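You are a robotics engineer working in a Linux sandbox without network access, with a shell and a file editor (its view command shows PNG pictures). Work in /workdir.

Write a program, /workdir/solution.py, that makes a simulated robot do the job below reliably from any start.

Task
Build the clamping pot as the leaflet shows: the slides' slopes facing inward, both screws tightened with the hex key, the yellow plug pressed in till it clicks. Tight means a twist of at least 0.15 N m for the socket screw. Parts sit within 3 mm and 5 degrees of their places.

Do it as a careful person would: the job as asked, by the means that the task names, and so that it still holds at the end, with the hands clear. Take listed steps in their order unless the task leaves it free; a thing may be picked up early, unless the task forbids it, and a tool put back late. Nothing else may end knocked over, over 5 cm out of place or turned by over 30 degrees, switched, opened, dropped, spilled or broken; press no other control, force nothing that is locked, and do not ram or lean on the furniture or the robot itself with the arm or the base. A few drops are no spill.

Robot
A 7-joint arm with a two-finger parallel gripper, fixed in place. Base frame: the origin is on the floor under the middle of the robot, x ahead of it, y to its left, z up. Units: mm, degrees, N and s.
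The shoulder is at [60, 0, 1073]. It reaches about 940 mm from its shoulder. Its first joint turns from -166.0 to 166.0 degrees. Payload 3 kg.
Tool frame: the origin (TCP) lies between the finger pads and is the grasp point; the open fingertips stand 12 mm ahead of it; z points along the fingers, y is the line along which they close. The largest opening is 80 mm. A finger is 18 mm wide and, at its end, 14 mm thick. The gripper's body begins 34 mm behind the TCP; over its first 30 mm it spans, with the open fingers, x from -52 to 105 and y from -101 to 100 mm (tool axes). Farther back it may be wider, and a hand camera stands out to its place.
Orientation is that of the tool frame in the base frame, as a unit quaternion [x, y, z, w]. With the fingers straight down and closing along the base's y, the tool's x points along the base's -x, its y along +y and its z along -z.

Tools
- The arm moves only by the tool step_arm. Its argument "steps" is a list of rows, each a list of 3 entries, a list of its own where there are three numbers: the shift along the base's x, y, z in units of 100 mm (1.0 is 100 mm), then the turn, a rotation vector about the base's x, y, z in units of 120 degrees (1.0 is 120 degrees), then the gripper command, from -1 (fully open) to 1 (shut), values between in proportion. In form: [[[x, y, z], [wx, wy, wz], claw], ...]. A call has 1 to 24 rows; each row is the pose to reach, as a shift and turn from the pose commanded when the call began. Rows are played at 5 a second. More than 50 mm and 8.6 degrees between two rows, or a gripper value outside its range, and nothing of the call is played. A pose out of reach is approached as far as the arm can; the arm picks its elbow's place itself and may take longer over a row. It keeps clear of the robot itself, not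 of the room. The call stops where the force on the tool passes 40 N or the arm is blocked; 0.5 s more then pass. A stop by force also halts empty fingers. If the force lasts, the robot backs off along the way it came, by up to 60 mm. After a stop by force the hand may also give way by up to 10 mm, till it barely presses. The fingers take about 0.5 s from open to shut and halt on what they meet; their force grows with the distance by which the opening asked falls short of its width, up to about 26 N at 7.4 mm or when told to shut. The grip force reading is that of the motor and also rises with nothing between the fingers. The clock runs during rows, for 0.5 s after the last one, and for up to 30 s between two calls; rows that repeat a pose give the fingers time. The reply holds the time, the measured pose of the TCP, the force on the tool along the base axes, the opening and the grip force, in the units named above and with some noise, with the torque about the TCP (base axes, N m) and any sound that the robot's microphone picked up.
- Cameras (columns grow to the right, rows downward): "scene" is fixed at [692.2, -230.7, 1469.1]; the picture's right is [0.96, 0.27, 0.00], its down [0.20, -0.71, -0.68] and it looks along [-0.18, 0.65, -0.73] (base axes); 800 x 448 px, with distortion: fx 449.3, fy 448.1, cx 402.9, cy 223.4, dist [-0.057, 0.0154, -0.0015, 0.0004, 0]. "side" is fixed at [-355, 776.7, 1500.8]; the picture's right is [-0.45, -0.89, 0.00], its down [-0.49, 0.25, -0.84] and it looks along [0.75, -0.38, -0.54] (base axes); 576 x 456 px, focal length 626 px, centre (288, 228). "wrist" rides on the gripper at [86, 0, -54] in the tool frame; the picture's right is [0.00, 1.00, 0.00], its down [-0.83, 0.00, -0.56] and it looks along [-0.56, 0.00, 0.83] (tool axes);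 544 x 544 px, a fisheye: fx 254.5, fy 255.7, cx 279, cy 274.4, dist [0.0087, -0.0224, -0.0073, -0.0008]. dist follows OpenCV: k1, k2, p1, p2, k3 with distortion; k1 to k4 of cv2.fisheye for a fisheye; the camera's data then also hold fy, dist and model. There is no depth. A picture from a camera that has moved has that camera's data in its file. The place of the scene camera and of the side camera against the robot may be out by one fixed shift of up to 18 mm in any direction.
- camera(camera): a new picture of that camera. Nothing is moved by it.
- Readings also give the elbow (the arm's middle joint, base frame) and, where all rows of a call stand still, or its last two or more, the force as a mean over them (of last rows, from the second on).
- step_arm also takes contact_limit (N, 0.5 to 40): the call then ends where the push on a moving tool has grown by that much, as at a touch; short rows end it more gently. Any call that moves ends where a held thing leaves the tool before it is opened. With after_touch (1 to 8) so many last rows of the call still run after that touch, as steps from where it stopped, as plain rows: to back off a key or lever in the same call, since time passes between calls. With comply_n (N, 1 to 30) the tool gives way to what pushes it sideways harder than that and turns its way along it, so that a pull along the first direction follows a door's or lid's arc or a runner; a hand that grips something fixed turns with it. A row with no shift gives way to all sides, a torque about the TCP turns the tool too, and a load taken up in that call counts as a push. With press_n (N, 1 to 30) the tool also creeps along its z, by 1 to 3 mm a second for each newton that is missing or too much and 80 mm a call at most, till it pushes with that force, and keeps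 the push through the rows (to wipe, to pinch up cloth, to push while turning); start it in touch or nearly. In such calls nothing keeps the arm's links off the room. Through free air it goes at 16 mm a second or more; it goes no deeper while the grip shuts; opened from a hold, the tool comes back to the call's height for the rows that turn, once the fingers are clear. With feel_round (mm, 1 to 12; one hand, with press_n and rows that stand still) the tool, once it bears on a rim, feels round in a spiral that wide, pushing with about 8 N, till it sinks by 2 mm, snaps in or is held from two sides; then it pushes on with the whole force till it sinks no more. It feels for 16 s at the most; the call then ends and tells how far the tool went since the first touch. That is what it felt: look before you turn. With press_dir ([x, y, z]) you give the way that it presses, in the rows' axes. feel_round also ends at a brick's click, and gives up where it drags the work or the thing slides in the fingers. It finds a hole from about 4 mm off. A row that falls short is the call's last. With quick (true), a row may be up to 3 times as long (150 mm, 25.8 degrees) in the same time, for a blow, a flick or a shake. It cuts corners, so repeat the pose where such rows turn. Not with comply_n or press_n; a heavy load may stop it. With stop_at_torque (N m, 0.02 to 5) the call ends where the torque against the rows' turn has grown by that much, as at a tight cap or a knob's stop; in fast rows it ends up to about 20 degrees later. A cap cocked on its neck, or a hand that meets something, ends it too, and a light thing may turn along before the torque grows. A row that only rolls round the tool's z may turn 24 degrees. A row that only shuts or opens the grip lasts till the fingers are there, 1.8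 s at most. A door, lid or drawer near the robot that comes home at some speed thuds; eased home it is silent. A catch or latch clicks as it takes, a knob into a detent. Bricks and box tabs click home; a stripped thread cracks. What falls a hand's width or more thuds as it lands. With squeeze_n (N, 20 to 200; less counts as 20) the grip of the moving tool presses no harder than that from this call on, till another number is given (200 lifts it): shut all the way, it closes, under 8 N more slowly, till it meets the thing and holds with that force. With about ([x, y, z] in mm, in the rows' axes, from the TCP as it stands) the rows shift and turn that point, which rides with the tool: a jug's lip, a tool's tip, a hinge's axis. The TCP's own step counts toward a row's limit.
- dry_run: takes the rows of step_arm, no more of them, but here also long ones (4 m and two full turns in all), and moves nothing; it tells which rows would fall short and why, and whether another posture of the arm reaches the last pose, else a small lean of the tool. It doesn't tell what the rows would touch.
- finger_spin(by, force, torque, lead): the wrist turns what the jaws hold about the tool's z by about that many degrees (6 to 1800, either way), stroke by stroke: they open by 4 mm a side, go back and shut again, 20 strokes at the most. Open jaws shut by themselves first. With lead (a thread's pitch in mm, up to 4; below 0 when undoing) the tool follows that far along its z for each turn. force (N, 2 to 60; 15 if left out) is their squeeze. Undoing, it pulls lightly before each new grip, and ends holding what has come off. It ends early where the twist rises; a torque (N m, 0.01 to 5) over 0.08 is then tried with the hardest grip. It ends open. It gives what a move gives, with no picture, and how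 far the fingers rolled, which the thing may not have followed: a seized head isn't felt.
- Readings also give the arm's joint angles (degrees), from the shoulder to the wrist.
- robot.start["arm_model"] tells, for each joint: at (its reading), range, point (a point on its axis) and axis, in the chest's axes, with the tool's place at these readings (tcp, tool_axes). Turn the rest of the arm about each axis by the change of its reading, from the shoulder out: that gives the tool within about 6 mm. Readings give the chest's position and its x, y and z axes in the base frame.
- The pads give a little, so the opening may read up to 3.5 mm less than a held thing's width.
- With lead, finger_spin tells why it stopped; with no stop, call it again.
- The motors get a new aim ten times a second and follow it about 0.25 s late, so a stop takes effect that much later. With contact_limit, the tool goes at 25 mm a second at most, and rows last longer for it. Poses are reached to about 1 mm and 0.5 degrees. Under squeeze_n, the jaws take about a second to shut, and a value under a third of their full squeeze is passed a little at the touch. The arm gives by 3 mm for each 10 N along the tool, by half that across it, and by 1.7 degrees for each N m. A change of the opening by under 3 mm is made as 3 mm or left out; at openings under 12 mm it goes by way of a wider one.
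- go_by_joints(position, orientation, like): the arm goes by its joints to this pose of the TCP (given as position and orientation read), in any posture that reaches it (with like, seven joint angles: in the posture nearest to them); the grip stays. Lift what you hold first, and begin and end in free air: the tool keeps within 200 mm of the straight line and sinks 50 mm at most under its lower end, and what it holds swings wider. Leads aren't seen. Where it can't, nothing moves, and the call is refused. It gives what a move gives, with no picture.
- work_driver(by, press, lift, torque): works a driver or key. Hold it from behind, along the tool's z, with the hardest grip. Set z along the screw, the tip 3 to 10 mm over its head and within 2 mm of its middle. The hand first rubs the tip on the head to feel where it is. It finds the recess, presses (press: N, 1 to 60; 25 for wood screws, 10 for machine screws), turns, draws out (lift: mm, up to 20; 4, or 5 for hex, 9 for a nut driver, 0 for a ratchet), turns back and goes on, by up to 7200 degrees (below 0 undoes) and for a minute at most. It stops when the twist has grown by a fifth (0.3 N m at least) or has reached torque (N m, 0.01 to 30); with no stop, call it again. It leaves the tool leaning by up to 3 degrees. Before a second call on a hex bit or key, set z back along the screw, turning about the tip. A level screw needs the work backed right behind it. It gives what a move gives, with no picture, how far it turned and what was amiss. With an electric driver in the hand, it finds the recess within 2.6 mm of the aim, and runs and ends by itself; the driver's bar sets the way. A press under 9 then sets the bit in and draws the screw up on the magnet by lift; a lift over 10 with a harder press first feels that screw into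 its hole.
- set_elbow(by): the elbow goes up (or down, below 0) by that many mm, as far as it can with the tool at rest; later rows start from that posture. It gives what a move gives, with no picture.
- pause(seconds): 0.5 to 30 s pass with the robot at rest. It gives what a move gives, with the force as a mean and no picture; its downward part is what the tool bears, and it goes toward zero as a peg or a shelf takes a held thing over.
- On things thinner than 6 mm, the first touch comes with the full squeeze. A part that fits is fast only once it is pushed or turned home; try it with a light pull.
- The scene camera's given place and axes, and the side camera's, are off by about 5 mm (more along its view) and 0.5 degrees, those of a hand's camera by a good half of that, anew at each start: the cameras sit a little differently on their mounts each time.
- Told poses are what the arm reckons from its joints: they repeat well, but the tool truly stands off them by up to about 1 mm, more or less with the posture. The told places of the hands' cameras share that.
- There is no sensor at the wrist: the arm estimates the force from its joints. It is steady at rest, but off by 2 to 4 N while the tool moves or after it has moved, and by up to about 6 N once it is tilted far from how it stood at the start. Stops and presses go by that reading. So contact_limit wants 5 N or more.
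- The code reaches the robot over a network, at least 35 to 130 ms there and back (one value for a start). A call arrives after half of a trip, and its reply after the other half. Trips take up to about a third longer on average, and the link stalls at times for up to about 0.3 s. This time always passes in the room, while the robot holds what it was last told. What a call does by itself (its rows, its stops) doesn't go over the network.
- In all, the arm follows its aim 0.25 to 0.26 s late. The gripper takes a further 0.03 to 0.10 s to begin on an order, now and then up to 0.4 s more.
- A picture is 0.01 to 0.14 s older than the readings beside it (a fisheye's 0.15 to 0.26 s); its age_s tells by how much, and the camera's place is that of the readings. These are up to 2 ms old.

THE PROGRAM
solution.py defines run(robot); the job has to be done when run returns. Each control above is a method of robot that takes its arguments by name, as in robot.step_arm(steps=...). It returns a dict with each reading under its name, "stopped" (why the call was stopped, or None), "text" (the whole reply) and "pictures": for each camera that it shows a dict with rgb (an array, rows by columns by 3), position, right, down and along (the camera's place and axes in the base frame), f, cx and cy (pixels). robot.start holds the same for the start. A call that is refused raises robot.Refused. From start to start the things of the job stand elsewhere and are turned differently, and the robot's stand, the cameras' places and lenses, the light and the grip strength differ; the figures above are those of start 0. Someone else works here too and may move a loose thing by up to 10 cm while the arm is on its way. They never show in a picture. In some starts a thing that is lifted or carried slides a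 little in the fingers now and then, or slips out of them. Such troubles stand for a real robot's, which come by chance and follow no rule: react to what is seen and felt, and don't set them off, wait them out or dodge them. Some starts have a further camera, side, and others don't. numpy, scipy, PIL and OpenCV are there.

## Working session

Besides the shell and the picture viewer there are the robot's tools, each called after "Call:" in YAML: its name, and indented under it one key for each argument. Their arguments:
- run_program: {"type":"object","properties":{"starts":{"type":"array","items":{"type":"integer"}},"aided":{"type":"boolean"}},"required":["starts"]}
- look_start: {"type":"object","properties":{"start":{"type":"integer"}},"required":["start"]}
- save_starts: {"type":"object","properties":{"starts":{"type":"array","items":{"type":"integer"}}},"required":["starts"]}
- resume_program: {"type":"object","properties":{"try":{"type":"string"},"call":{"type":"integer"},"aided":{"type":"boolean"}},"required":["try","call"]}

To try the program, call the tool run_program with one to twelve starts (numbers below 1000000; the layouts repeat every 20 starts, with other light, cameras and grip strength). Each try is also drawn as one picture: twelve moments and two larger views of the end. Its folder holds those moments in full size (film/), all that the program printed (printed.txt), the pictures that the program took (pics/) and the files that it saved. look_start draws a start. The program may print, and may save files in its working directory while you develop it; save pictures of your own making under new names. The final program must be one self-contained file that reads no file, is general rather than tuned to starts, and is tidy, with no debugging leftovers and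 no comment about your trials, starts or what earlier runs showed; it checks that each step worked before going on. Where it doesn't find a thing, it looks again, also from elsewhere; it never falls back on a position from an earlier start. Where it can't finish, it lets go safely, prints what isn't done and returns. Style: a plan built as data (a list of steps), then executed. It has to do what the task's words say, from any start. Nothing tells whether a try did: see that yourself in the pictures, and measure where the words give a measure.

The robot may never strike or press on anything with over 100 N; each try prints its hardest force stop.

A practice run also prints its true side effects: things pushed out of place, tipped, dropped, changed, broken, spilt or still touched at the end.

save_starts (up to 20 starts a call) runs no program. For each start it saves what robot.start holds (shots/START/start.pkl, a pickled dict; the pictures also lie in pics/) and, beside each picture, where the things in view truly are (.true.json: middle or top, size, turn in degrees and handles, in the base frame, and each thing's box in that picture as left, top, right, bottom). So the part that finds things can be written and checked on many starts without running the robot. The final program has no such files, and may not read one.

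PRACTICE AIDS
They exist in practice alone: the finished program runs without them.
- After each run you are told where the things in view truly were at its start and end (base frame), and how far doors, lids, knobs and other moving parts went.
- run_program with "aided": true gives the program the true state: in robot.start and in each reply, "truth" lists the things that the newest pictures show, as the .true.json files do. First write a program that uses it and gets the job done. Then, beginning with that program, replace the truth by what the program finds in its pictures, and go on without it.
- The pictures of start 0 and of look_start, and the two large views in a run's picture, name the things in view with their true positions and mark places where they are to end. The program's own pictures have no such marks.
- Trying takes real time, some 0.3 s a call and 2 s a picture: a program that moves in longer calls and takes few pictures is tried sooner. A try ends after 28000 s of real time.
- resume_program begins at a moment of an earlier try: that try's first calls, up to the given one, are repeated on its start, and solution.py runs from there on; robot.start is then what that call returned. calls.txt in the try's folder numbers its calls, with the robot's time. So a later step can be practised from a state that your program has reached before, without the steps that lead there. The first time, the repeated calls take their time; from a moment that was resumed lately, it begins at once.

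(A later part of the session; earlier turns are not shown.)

Call:
run_program:
  starts: [20,21,22,23,24,25,26,27,28,29]

```text
start 20: the program ran to its end; ended at 72 s after 40 calls; force stops 0; side effects: none; picture: runs/015_start20/film.png
truly, at the start (base frame, mm): pot housing middle [621.0, 444.0, 762.0], turned -44.0 degrees; bronze slide middle [428.0, 595.0, 760.0], turned -149.0 degrees; die spring middle [387.0, 491.0, 760.0], turned 28.0 degrees; bronze slide middle [385.0, 585.0, 760.0], turned -141.0 degrees; die spring middle [431.0, 515.0, 760.0], turned 28.0 degrees; bronze slide middle [456.0, 621.0, 760.0], turned -96.0 degrees; die spring middle [475.0, 539.0, 760.0], turned 28.0 degrees; bronze slide middle [518.0, 617.0, 760.0], turned 63.0 degrees; die spring middle [519.0, 563.0, 760.0], turned 28.0 degrees; centre bush middle [667.0, 285.0, 779.0], turned -45.0 degrees; pot cover middle [762.0, 317.0, 780.0], turned -45.0 degrees; dowel pin middle [623.0, 304.0, 755.0], turned 97.0 degrees; dowel pin middle [626.0, 198.0, 761.0], turned -45.0 degrees; socket screw middle [626.0, 143.0, 745.0], turned 132.0 degrees; socket screw middle [658.0, 229.0, 763.0], turned -45.0 degrees; chip plug middle [669.0, 85.0, 749.0], turned -130.0 degrees
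truly, at the end (base frame, mm): pot housing middle [621.0, 444.0, 762.0], turned -44.0 degrees; bronze slide middle [428.0, 595.0, 760.0], turned -149.0 degrees; die spring middle [387.0, 491.0, 760.0], turned 28.0 degrees; bronze slide middle [385.0, 585.0, 760.0], turned -141.0 degrees; die spring middle [431.0, 515.0, 760.0], turned 28.0 degrees; bronze slide middle [456.0, 621.0, 760.0], turned -96.0 degrees; die spring middle [475.0, 539.0, 760.0], turned 28.0 degrees; bronze slide middle [518.0, 617.0, 760.0], turned 63.0 degrees; die spring middle [519.0, 563.0, 760.0], turned 28.0 degrees; centre bush middle [667.0, 285.0, 779.0], turned -45.0 degrees; pot cover middle [762.0, 317.0, 780.0], turned -45.0 degrees; dowel pin middle [623.0, 304.0, 755.0], turned 97.0 degrees; dowel pin middle [626.0, 198.0, 761.0], turned -45.0 degrees; socket screw middle [626.0, 143.0, 745.0], turned 132.0 degrees; socket screw middle [658.0, 229.0, 763.0], turned -45.0 degrees; chip plug middle [669.0, 85.0, 749.0], turned -130.0 degrees
7 ['bench', 'housing', 'leaflet', 'tray', 'mat'] 1.332467935
11 ['bench', 'housing', 'leaflet', 'tray', 'mat'] 2.572297029
19 ['bench', 'housing', 'leaflet', 'tray', 'mat'] 4.8591637180000005 [31.1, 59.7, 36.7, 61.5, -33.6, 68.5, -166.7]

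start 21: the program ran to its end; ended at 59 s after 36 calls; force stops 0; side effects: none; picture: runs/015_start21/film.png
truly, at the start (base frame, mm): pot housing middle [569.0, 396.0, 762.0], turned -44.0 degrees; bronze slide middle [399.0, 607.0, 760.0], turned -44.0 degrees; die spring middle [394.0, 462.0, 760.0], turned 47.0 degrees; bronze slide middle [340.0, 571.0, 748.0], turned 41.0 degrees; die spring middle [428.0, 499.0, 760.0], turned 47.0 degrees; bronze slide middle [419.0, 575.0, 760.0], turned -43.0 degrees; die spring middle [462.0, 536.0, 760.0], turned 47.0 degrees; bronze slide middle [510.0, 509.0, 748.0], turned 61.0 degrees; die spring middle [495.0, 572.0, 760.0], turned 47.0 degrees; centre bush middle [631.0, 249.0, 779.0], turned -45.0 degrees; pot cover middle [727.0, 281.0, 780.0], turned -45.0 degrees; dowel pin middle [651.0, 329.0, 755.0], turned 143.0 degrees; dowel pin middle [590.0, 56.0, 755.0], turned 175.0 degrees; socket screw middle [522.0, 197.0, 745.0], turned 51.0 degrees; socket screw middle [798.0, 227.0, 745.0], turned -73.0 degrees; chip plug middle [635.0, 119.0, 766.0], turned -45.0 degrees
truly, at the end (base frame, mm): pot housing middle [569.0, 396.0, 762.0], turned -44.0 degrees; bronze slide middle [399.0, 607.0, 760.0], turned -44.0 degrees; die spring middle [394.0, 462.0, 760.0], turned 47.0 degrees; bronze slide middle [340.0, 571.0, 748.0], turned 41.0 degrees; die spring middle [428.0, 499.0, 760.0], turned 47.0 degrees; bronze slide middle [419.0, 575.0, 760.0], turned -43.0 degrees; die spring middle [462.0, 536.0, 760.0], turned 47.0 degrees; bronze slide middle [510.0, 509.0, 748.0], turned 61.0 degrees; die spring middle [495.0, 572.0, 760.0], turned 47.0 degrees; centre bush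 middle [631.0, 249.0, 779.0], turned -45.0 degrees; pot cover middle [727.0, 281.0, 780.0], turned -45.0 degrees; dowel pin middle [651.0, 329.0, 755.0], turned 143.0 degrees; dowel pin middle [590.0, 56.0, 755.0], turned 175.0 degrees; socket screw middle [522.0, 197.0, 745.0], turned 51.0 degrees; socket screw middle [798.0, 227.0, 745.0], turned -73.0 degrees; chip plug middle [635.0, 119.0, 766.0], turned -45.0 degrees
7 ['bench', 'housing', 'leaflet', 'mat'] 1.410764437
9 ['bench', 'housing', 'leaflet', 'mat'] 2.654824074
17 ['bench', 'housing', 'leaflet', 'mat', 'tray'] 4.830830402 [48.9, 52.4, 12.0, 66.1, -10.9, 62.6, -175.5]

start 22: the program ran to its end; ended at 65 s after 36 calls; force stops 0; side effects: none; picture: runs/015_start22/film.png
truly, at the start (base frame, mm): pot housing middle [548.0, 380.0, 762.0], turned 130.0 degrees; bronze slide middle [401.0, 556.0, 760.0], turned -43.0 degrees; die spring middle [396.0, 460.0, 760.0], turned 52.0 degrees; bronze slide middle [363.0, 490.0, 760.0], turned -72.0 degrees; die spring middle [427.0, 500.0, 760.0], turned 52.0 degrees; bronze slide middle [337.0, 533.0, 760.0], turned -142.0 degrees; die spring middle [457.0, 539.0, 760.0], turned 52.0 degrees; bronze slide middle [463.0, 658.0, 748.0], turned -34.0 degrees; die spring middle [488.0, 579.0, 760.0], turned 52.0 degrees; centre bush middle [630.0, 259.0, 779.0], turned -44.0 degrees; pot cover middle [725.0, 292.0, 780.0], turned -44.0 degrees; dowel pin middle [562.0, 199.0, 761.0], turned -44.0 degrees; dowel pin middle [549.0, 235.0, 755.0], turned -127.0 degrees; socket screw middle [593.0, 231.0, 763.0], turned -44.0 degrees; socket screw middle [621.0, 203.0, 763.0], turned -44.0 degrees; chip plug middle [635.0, 128.0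, 766.0], turned -44.0 degrees
truly, at the end (base frame, mm): pot housing middle [548.0, 380.0, 762.0], turned 130.0 degrees; bronze slide middle [401.0, 556.0, 760.0], turned -43.0 degrees; die spring middle [396.0, 460.0, 760.0], turned 52.0 degrees; bronze slide middle [363.0, 490.0, 760.0], turned -72.0 degrees; die spring middle [427.0, 500.0, 760.0], turned 52.0 degrees; bronze slide middle [337.0, 533.0, 760.0], turned -142.0 degrees; die spring middle [457.0, 539.0, 760.0], turned 52.0 degrees; bronze slide middle [463.0, 658.0, 748.0], turned -34.0 degrees; die spring middle [488.0, 579.0, 760.0], turned 52.0 degrees; centre bush middle [630.0, 259.0, 779.0], turned -44.0 degrees; pot cover middle [725.0, 292.0, 780.0], turned -44.0 degrees; dowel pin middle [562.0, 199.0, 761.0], turned -44.0 degrees; dowel pin middle [549.0, 235.0, 755.0], turned -127.0 degrees; socket screw middle [593.0, 231.0, 763.0], turned -44.0 degrees; socket screw middle [621.0, 203.0, 763.0], turned -44.0 degrees; chip plug middle [635.0, 128.0, 766.0], turned -44.0 degrees
7 ['bench', 'housing', 'leaflet', 'tray', 'mat'] 1.47876757
10 ['bench', 'housing', 'leaflet', 'tray', 'mat'] 2.7081216030000004
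17 ['bench', 'housing', 'leaflet', 'tray', 'mat'] 5.0826354480000004 [112.4, 17.5, -50.2, 133.8, 22.5, 36.8, 79.9]

start 23: the program ran to its end; ended at 56 s after 33 calls; force stops 0; side effects: none; picture: runs/015_start23/film.png
truly, at the start (base frame, mm): pot housing middle [528.0, 511.0, 762.0], turned -45.0 degrees; bronze slide middle [319.0, 694.0, 748.0], turned 129.0 degrees; die spring middle [356.0, 558.0, 760.0], turned 45.0 degrees; bronze slide middle [343.0, 615.0, 760.0], turned -171.0 degrees; die spring middle [392.0, 594.0, 760.0], turned 45.0 degrees; bronze slide middle [384.0, 648.0, 760.0], turned 141.0 degrees; die spring middle [427.0, 629.0, 760.0], turned 45.0 degrees; bronze slide middle [388.0, 762.0, 746.0], turned 84.0 degrees; die spring middle [462.0, 665.0, 760.0], turned 45.0 degrees; centre bush middle [596.0, 356.0, 779.0], turned -45.0 degrees; pot cover middle [692.0, 387.0, 780.0], turned -45.0 degrees; dowel pin middle [540.0, 227.0, 755.0], turned 171.0 degrees; dowel pin middle [581.0, 403.0, 755.0], turned -8.0 degrees; socket screw middle [591.0, 137.0, 745.0], turned -161.0 degrees; socket screw middle [718.0, 282.0, 745.0], turned -20.0 degrees; chip plug middle [600.0, 225.0, 766.0], turned -45.0 degrees
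truly, at the end (base frame, mm): pot housing middle [528.0, 511.0, 762.0], turned -45.0 degrees; bronze slide middle [319.0, 694.0, 748.0], turned 129.0 degrees; die spring middle [356.0, 558.0, 760.0], turned 45.0 degrees; bronze slide middle [343.0, 615.0, 760.0], turned -171.0 degrees; die spring middle [392.0, 594.0, 760.0], turned 45.0 degrees; bronze slide middle [384.0, 648.0, 760.0], turned 141.0 degrees; die spring middle [427.0, 629.0, 760.0], turned 45.0 degrees; bronze slide middle [388.0, 762.0, 746.0], turned 84.0 degrees; die spring middle [462.0, 665.0, 760.0], turned 45.0 degrees; centre bush middle [596.0, 356.0, 779.0], turned -45.0 degrees; pot cover middle [692.0, 387.0, 780.0], turned -45.0 degrees; dowel pin middle [540.0, 227.0, 755.0], turned 171.0 degrees; dowel pin middle [581.0, 403.0, 755.0], turned -8.0 degrees; socket screw middle [591.0, 137.0, 745.0], turned -161.0 degrees; socket screw middle [718.0, 282.0, 745.0], turned -20.0 degrees; chip plug middle [600.0, 225.0, 766.0], turned -45.0 degrees
7 ['bench', 'housing', 'leaflet', 'tray', 'mat'] 1.4202948450000001
10 ['bench', 'housing', 'leaflet', 'tray', 'mat'] 2.653464718
16 ['bench', 'housing', 'leaflet', 'tray', 'mat'] 4.78940484 [15.8, 53.9, 27.8, 67.2, -24.8, 64.3, -169.3]

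start 24: the program ran to its end; ended at 64 s after 36 calls; force stops 0; side effects: none; picture: runs/015_start24/film.png
truly, at the start (base frame, mm): pot housing middle [518.0, 492.0, 762.0], turned 67.0 degrees; bronze slide middle [355.0, 627.0, 760.0], turned -45.0 degrees; die spring middle [385.0, 599.0, 760.0], turned 45.0 degrees; bronze slide middle [324.0, 658.0, 760.0], turned 120.0 degrees; die spring middle [421.0, 635.0, 760.0], turned 45.0 degrees; bronze slide middle [415.0, 754.0, 760.0], turned -45.0 degrees; die spring middle [456.0, 670.0, 760.0], turned 45.0 degrees; bronze slide middle [464.0, 627.0, 760.0], turned 159.0 degrees; die spring middle [491.0, 706.0, 760.0], turned 45.0 degrees; centre bush middle [632.0, 391.0, 779.0], turned -45.0 degrees; pot cover middle [727.0, 423.0, 780.0], turned -45.0 degrees; dowel pin middle [687.0, 552.0, 755.0], turned -45.0 degrees; dowel pin middle [534.0, 312.0, 755.0], turned 94.0 degrees; socket screw middle [594.0, 363.0, 763.0], turned -45.0 degrees; socket screw middle [622.0, 335.0, 763.0], turned -45.0 degrees; chip plug middle [635.0, 260.0, 766.0], turned -45.0 degrees
truly, at the end (base frame, mm): pot housing middle [518.0, 492.0, 762.0], turned 67.0 degrees; bronze slide middle [355.0, 627.0, 760.0], turned -45.0 degrees; die spring middle [385.0, 599.0, 760.0], turned 45.0 degrees; bronze slide middle [324.0, 658.0, 760.0], turned 120.0 degrees; die spring middle [421.0, 635.0, 760.0], turned 45.0 degrees; bronze slide middle [415.0, 754.0, 760.0], turned -45.0 degrees; die spring middle [456.0, 670.0, 760.0], turned 45.0 degrees; bronze slide middle [464.0, 627.0, 760.0], turned 159.0 degrees; die spring middle [491.0, 706.0, 760.0], turned 45.0 degrees; centre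 bush middle [632.0, 391.0, 779.0], turned -45.0 degrees; pot cover middle [727.0, 423.0, 780.0], turned -45.0 degrees; dowel pin middle [687.0, 552.0, 755.0], turned -45.0 degrees; dowel pin middle [534.0, 312.0, 755.0], turned 94.0 degrees; socket screw middle [594.0, 363.0, 763.0], turned -45.0 degrees; socket screw middle [622.0, 335.0, 763.0], turned -45.0 degrees; chip plug middle [635.0, 260.0, 766.0], turned -45.0 degrees
7 ['bench', 'housing', 'leaflet', 'tray', 'mat'] 1.536225626
10 ['bench', 'housing', 'leaflet', 'tray', 'mat'] 2.749524241
16 ['bench', 'housing', 'leaflet', 'tray', 'mat'] 4.771680169000001 [48.2, 48.7, 13.5, 79.8, -17.1, 31.4, -170.3]

start 25: the program ran to its end; ended at 63 s after 37 calls; force stops 0; side effects: none; picture: runs/015_start25/film.png
truly, at the start (base frame, mm): pot housing middle [453.0, 540.0, 762.0], turned -46.0 degrees; bronze slide middle [326.0, 672.0, 760.0], turned 25.0 degrees; die spring middle [274.0, 560.0, 760.0], turned 44.0 degrees; bronze slide middle [216.0, 610.0, 760.0], turned 86.0 degrees; die spring middle [310.0, 595.0, 760.0], turned 44.0 degrees; bronze slide middle [255.0, 669.0, 760.0], turned 46.0 degrees; die spring middle [345.0, 631.0, 760.0], turned 44.0 degrees; bronze slide middle [335.0, 745.0, 760.0], turned 71.0 degrees; die spring middle [380.0, 666.0, 760.0], turned 44.0 degrees; centre bush middle [525.0, 356.0, 779.0], turned -45.0 degrees; pot cover middle [621.0, 387.0, 780.0], turned -45.0 degrees; dowel pin middle [470.0, 235.0, 755.0], turned -100.0 degrees; dowel pin middle [559.0, 455.0, 755.0], turned -145.0 degrees; socket screw middle [406.0, 303.0, 745.0], turned 51.0 degrees; socket screw middle [700.0, 330.0, 745.0], turned 48.0 degrees; chip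 plug middle [529.0, 225.0, 766.0], turned -45.0 degrees
truly, at the end (base frame, mm): pot housing middle [453.0, 540.0, 762.0], turned -46.0 degrees; bronze slide middle [326.0, 672.0, 760.0], turned 25.0 degrees; die spring middle [274.0, 560.0, 760.0], turned 44.0 degrees; bronze slide middle [216.0, 610.0, 760.0], turned 86.0 degrees; die spring middle [310.0, 595.0, 760.0], turned 44.0 degrees; bronze slide middle [255.0, 669.0, 760.0], turned 46.0 degrees; die spring middle [345.0, 631.0, 760.0], turned 44.0 degrees; bronze slide middle [335.0, 745.0, 760.0], turned 71.0 degrees; die spring middle [380.0, 666.0, 760.0], turned 44.0 degrees; centre bush middle [525.0, 356.0, 779.0], turned -45.0 degrees; pot cover middle [621.0, 387.0, 780.0], turned -45.0 degrees; dowel pin middle [470.0, 235.0, 755.0], turned -100.0 degrees; dowel pin middle [559.0, 455.0, 755.0], turned -145.0 degrees; socket screw middle [406.0, 303.0, 745.0], turned 51.0 degrees; socket screw middle [700.0, 330.0, 745.0], turned 48.0 degrees; chip plug middle [529.0, 225.0, 766.0], turned -45.0 degrees
7 ['bench', 'housing', 'leaflet', 'tray', 'mat'] 1.4305713500000001
10 ['bench', 'housing', 'leaflet', 'tray', 'mat'] 2.5608697680000003
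18 ['bench', 'housing', 'leaflet', 'tray', 'mat'] 4.900367841 [61.6, 28.3, 8.6, 106.6, -5.6, 45.2, 98.3]

start 26: the program ran to its end; ended at 64 s after 37 calls; force stops 0; side effects: none; picture: runs/015_start26/film.png
truly, at the start (base frame, mm): pot housing middle [496.0, 366.0, 762.0], turned -48.0 degrees; bronze slide middle [289.0, 497.0, 760.0], turned -90.0 degrees; die spring middle [362.0, 439.0, 760.0], turned 52.0 degrees; bronze slide middle [316.0, 473.0, 760.0], turned 66.0 degrees; die spring middle [392.0, 479.0, 760.0], turned 52.0 degrees; bronze slide middle [373.0, 568.0, 760.0], turned 129.0 degrees; die spring middle [423.0, 518.0, 760.0], turned 52.0 degrees; bronze slide middle [432.0, 597.0, 760.0], turned -47.0 degrees; die spring middle [453.0, 558.0, 760.0], turned 52.0 degrees; centre bush middle [596.0, 214.0, 779.0], turned -45.0 degrees; pot cover middle [692.0, 246.0, 780.0], turned -45.0 degrees; dowel pin middle [625.0, 310.0, 755.0], turned 35.0 degrees; dowel pin middle [570.0, 247.0, 755.0], turned 28.0 degrees; socket screw middle [559.0, 187.0, 763.0], turned -45.0 degrees; socket screw middle [727.0, 141.0, 745.0], turned 14.0 degrees; chip plug middle [600.0, 83.0, 766.0], turned -45.0 degrees
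truly, at the end (base frame, mm): pot housing middle [496.0, 366.0, 762.0], turned -48.0 degrees; bronze slide middle [289.0, 497.0, 760.0], turned -90.0 degrees; die spring middle [362.0, 439.0, 760.0], turned 52.0 degrees; bronze slide middle [316.0, 473.0, 760.0], turned 66.0 degrees; die spring middle [392.0, 479.0, 760.0], turned 52.0 degrees; bronze slide middle [373.0, 568.0, 760.0], turned 129.0 degrees; die spring middle [423.0, 518.0, 760.0], turned 52.0 degrees; bronze slide middle [432.0, 597.0, 760.0], turned -47.0 degrees; die spring middle [453.0, 558.0, 760.0], turned 52.0 degrees; centre bush middle [596.0, 214.0, 779.0], turned -45.0 degrees; pot cover middle [692.0, 246.0, 780.0], turned -45.0 degrees; dowel pin middle [625.0, 310.0, 755.0], turned 35.0 degrees; dowel pin middle [570.0, 247.0, 755.0], turned 28.0 degrees; socket screw middle [559.0, 187.0, 763.0], turned -45.0 degrees; socket screw middle [727.0, 141.0, 745.0], turned 14.0 degrees; chip plug middle [600.0, 83.0, 766.0], turned -45.0 degrees
7 ['bench', 'housing', 'leaflet', 'tray', 'mat'] 1.481646333
11 ['bench', 'housing', 'leaflet', 'tray', 'mat'] 2.889766965
18 ['bench', 'housing', 'leaflet', 'tray', 'mat'] 5.382386516 [6.8, 48.3, 6.6, 78.2, -8.1, 31.8, -175.4]

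start 27: the program ran to its end; ended at 62 s after 33 calls; force stops 0; side effects: none; picture: runs/015_start27/film.png
truly, at the start (base frame, mm): pot housing middle [481.0, 526.0, 762.0], turned 70.0 degrees; bronze slide middle [222.0, 622.0, 748.0], turned 143.0 degrees; die spring middle [306.0, 597.0, 760.0], turned 44.0 degrees; bronze slide middle [318.0, 674.0, 760.0], turned -134.0 degrees; die spring middle [342.0, 632.0, 760.0], turned 44.0 degrees; bronze slide middle [276.0, 654.0, 760.0], turned -42.0 degrees; die spring middle [377.0, 667.0, 760.0], turned 44.0 degrees; bronze slide middle [281.0, 744.0, 748.0], turned -113.0 degrees; die spring middle [413.0, 702.0, 760.0], turned 44.0 degrees; centre bush middle [561.0, 391.0, 779.0], turned -45.0 degrees; pot cover middle [656.0, 423.0, 780.0], turned -45.0 degrees; dowel pin middle [457.0, 313.0, 755.0], turned -173.0 degrees; dowel pin middle [529.0, 240.0, 755.0], turned 83.0 degrees; socket screw middle [523.0, 363.0, 763.0], turned -45.0 degrees; socket screw middle [644.0, 274.0, 745.0], turned 63.0 degrees; chip plug middle [564.0, 260.0, 766.0], turned -45.0 degrees
truly, at the end (base frame, mm): pot housing middle [481.0, 526.0, 762.0], turned 70.0 degrees; bronze slide middle [222.0, 622.0, 748.0], turned 143.0 degrees; die spring middle [306.0, 597.0, 760.0], turned 44.0 degrees; bronze slide middle [318.0, 674.0, 760.0], turned -134.0 degrees; die spring middle [342.0, 632.0, 760.0], turned 44.0 degrees; bronze slide middle [276.0, 654.0, 760.0], turned -42.0 degrees; die spring middle [377.0, 667.0, 760.0], turned 44.0 degrees; bronze slide middle [281.0, 744.0, 748.0], turned -113.0 degrees; die spring middle [413.0, 702.0, 760.0], turned 44.0 degrees; centre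 bush middle [561.0, 391.0, 779.0], turned -45.0 degrees; pot cover middle [656.0, 423.0, 780.0], turned -45.0 degrees; dowel pin middle [457.0, 313.0, 755.0], turned -173.0 degrees; dowel pin middle [529.0, 240.0, 755.0], turned 83.0 degrees; socket screw middle [523.0, 363.0, 763.0], turned -45.0 degrees; socket screw middle [644.0, 274.0, 745.0], turned 63.0 degrees; chip plug middle [564.0, 260.0, 766.0], turned -45.0 degrees
7 ['bench', 'housing', 'leaflet', 'tray', 'mat'] 1.544055971
10 ['bench', 'housing', 'leaflet', 'tray', 'mat'] 2.868848038
16 ['bench', 'housing', 'leaflet', 'tray', 'mat'] 4.959852607 [53.2, 64.4, 29.7, 55.7, -34.9, 44.8, -166.4]

start 28: the program ran to its end; ended at 56 s after 35 calls; force stops 0; side effects: none; picture: runs/015_start28/film.png
truly, at the start (base frame, mm): pot housing middle [543.0, 525.0, 762.0], turned 74.0 degrees; bronze slide middle [334.0, 627.0, 760.0], turned -41.0 degrees; die spring middle [378.0, 589.0, 760.0], turned 49.0 degrees; bronze slide middle [367.0, 664.0, 760.0], turned -41.0 degrees; die spring middle [411.0, 626.0, 760.0], turned 49.0 degrees; bronze slide middle [400.0, 694.0, 760.0], turned 126.0 degrees; die spring middle [443.0, 664.0, 760.0], turned 49.0 degrees; bronze slide middle [325.0, 699.0, 748.0], turned -92.0 degrees; die spring middle [476.0, 702.0, 760.0], turned 49.0 degrees; centre bush middle [632.0, 391.0, 779.0], turned -45.0 degrees; pot cover middle [727.0, 423.0, 780.0], turned -45.0 degrees; dowel pin middle [563.0, 332.0, 761.0], turned -45.0 degrees; dowel pin middle [644.0, 212.0, 755.0], turned -166.0 degrees; socket screw middle [565.0, 275.0, 745.0], turned -173.0 degrees; socket screw middle [622.0, 335.0, 763.0], turned -45.0 degrees; chip plug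 middle [635.0, 260.0, 766.0], turned -45.0 degrees
truly, at the end (base frame, mm): pot housing middle [543.0, 525.0, 762.0], turned 74.0 degrees; bronze slide middle [334.0, 627.0, 760.0], turned -41.0 degrees; die spring middle [378.0, 589.0, 760.0], turned 49.0 degrees; bronze slide middle [367.0, 664.0, 760.0], turned -41.0 degrees; die spring middle [411.0, 626.0, 760.0], turned 49.0 degrees; bronze slide middle [400.0, 694.0, 760.0], turned 126.0 degrees; die spring middle [443.0, 664.0, 760.0], turned 49.0 degrees; bronze slide middle [325.0, 699.0, 748.0], turned -92.0 degrees; die spring middle [476.0, 702.0, 760.0], turned 49.0 degrees; centre bush middle [632.0, 391.0, 779.0], turned -45.0 degrees; pot cover middle [727.0, 423.0, 780.0], turned -45.0 degrees; dowel pin middle [563.0, 332.0, 761.0], turned -45.0 degrees; dowel pin middle [644.0, 212.0, 755.0], turned -166.0 degrees; socket screw middle [565.0, 275.0, 745.0], turned -173.0 degrees; socket screw middle [622.0, 335.0, 763.0], turned -45.0 degrees; chip plug middle [635.0, 260.0, 766.0], turned -45.0 degrees
7 ['bench', 'housing', 'mat'] 1.431659979
9 ['bench', 'housing', 'mat'] 2.362244927
17 ['bench', 'housing', 'mat', 'leaflet', 'tray'] 4.27093738 [44.1, 57.2, 36.6, 65.7, -33.0, 66.9, -166.0]

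start 29: the program ran to its end; ended at 56 s after 32 calls; force stops 0; side effects: none; picture: runs/015_start29/film.png
truly, at the start (base frame, mm): pot housing middle [426.0, 405.0, 762.0], turned -52.0 degrees; bronze slide middle [206.0, 554.0, 760.0], turned 139.0 degrees; die spring middle [271.0, 494.0, 760.0], turned 45.0 degrees; bronze slide middle [264.0, 571.0, 760.0], turned -44.0 degrees; die spring middle [306.0, 530.0, 760.0], turned 45.0 degrees; bronze slide middle [308.0, 624.0, 760.0], turned 128.0 degrees; die spring middle [341.0, 566.0, 760.0], turned 45.0 degrees; bronze slide middle [392.0, 566.0, 760.0], turned 97.0 degrees; die spring middle [376.0, 602.0, 760.0], turned 45.0 degrees; centre bush middle [525.0, 285.0, 779.0], turned -45.0 degrees; pot cover middle [621.0, 317.0, 780.0], turned -45.0 degrees; dowel pin middle [451.0, 267.0, 755.0], turned 15.0 degrees; dowel pin middle [641.0, 416.0, 755.0], turned 40.0 degrees; socket screw middle [488.0, 257.0, 763.0], turned -45.0 degrees; socket screw middle [595.0, 150.0, 745.0], turned 175.0 degrees; chip plug middle [529.0, 154.0, 766.0], turned -45.0 degrees
truly, at the end (base frame, mm): pot housing middle [426.0, 405.0, 762.0], turned -52.0 degrees; bronze slide middle [206.0, 554.0, 760.0], turned 139.0 degrees; die spring middle [271.0, 494.0, 760.0], turned 45.0 degrees; bronze slide middle [264.0, 571.0, 760.0], turned -44.0 degrees; die spring middle [306.0, 530.0, 760.0], turned 45.0 degrees; bronze slide middle [308.0, 624.0, 760.0], turned 128.0 degrees; die spring middle [341.0, 566.0, 760.0], turned 45.0 degrees; bronze slide middle [392.0, 566.0, 760.0], turned 97.0 degrees; die spring middle [376.0, 602.0, 760.0], turned 45.0 degrees; centre bush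 middle [525.0, 285.0, 779.0], turned -45.0 degrees; pot cover middle [621.0, 317.0, 780.0], turned -45.0 degrees; dowel pin middle [451.0, 267.0, 755.0], turned 15.0 degrees; dowel pin middle [641.0, 416.0, 755.0], turned 40.0 degrees; socket screw middle [488.0, 257.0, 763.0], turned -45.0 degrees; socket screw middle [595.0, 150.0, 745.0], turned 175.0 degrees; chip plug middle [529.0, 154.0, 766.0], turned -45.0 degrees
7 ['bench', 'housing', 'leaflet', 'mat'] 1.596987822
9 ['bench', 'housing', 'leaflet', 'mat', 'tray'] 2.988256524
16 ['bench', 'housing', 'leaflet', 'mat', 'tray'] 5.257222054 [46.3, 10.3, -33.9, 138.3, 10.7, 33.7, 88.4]
```

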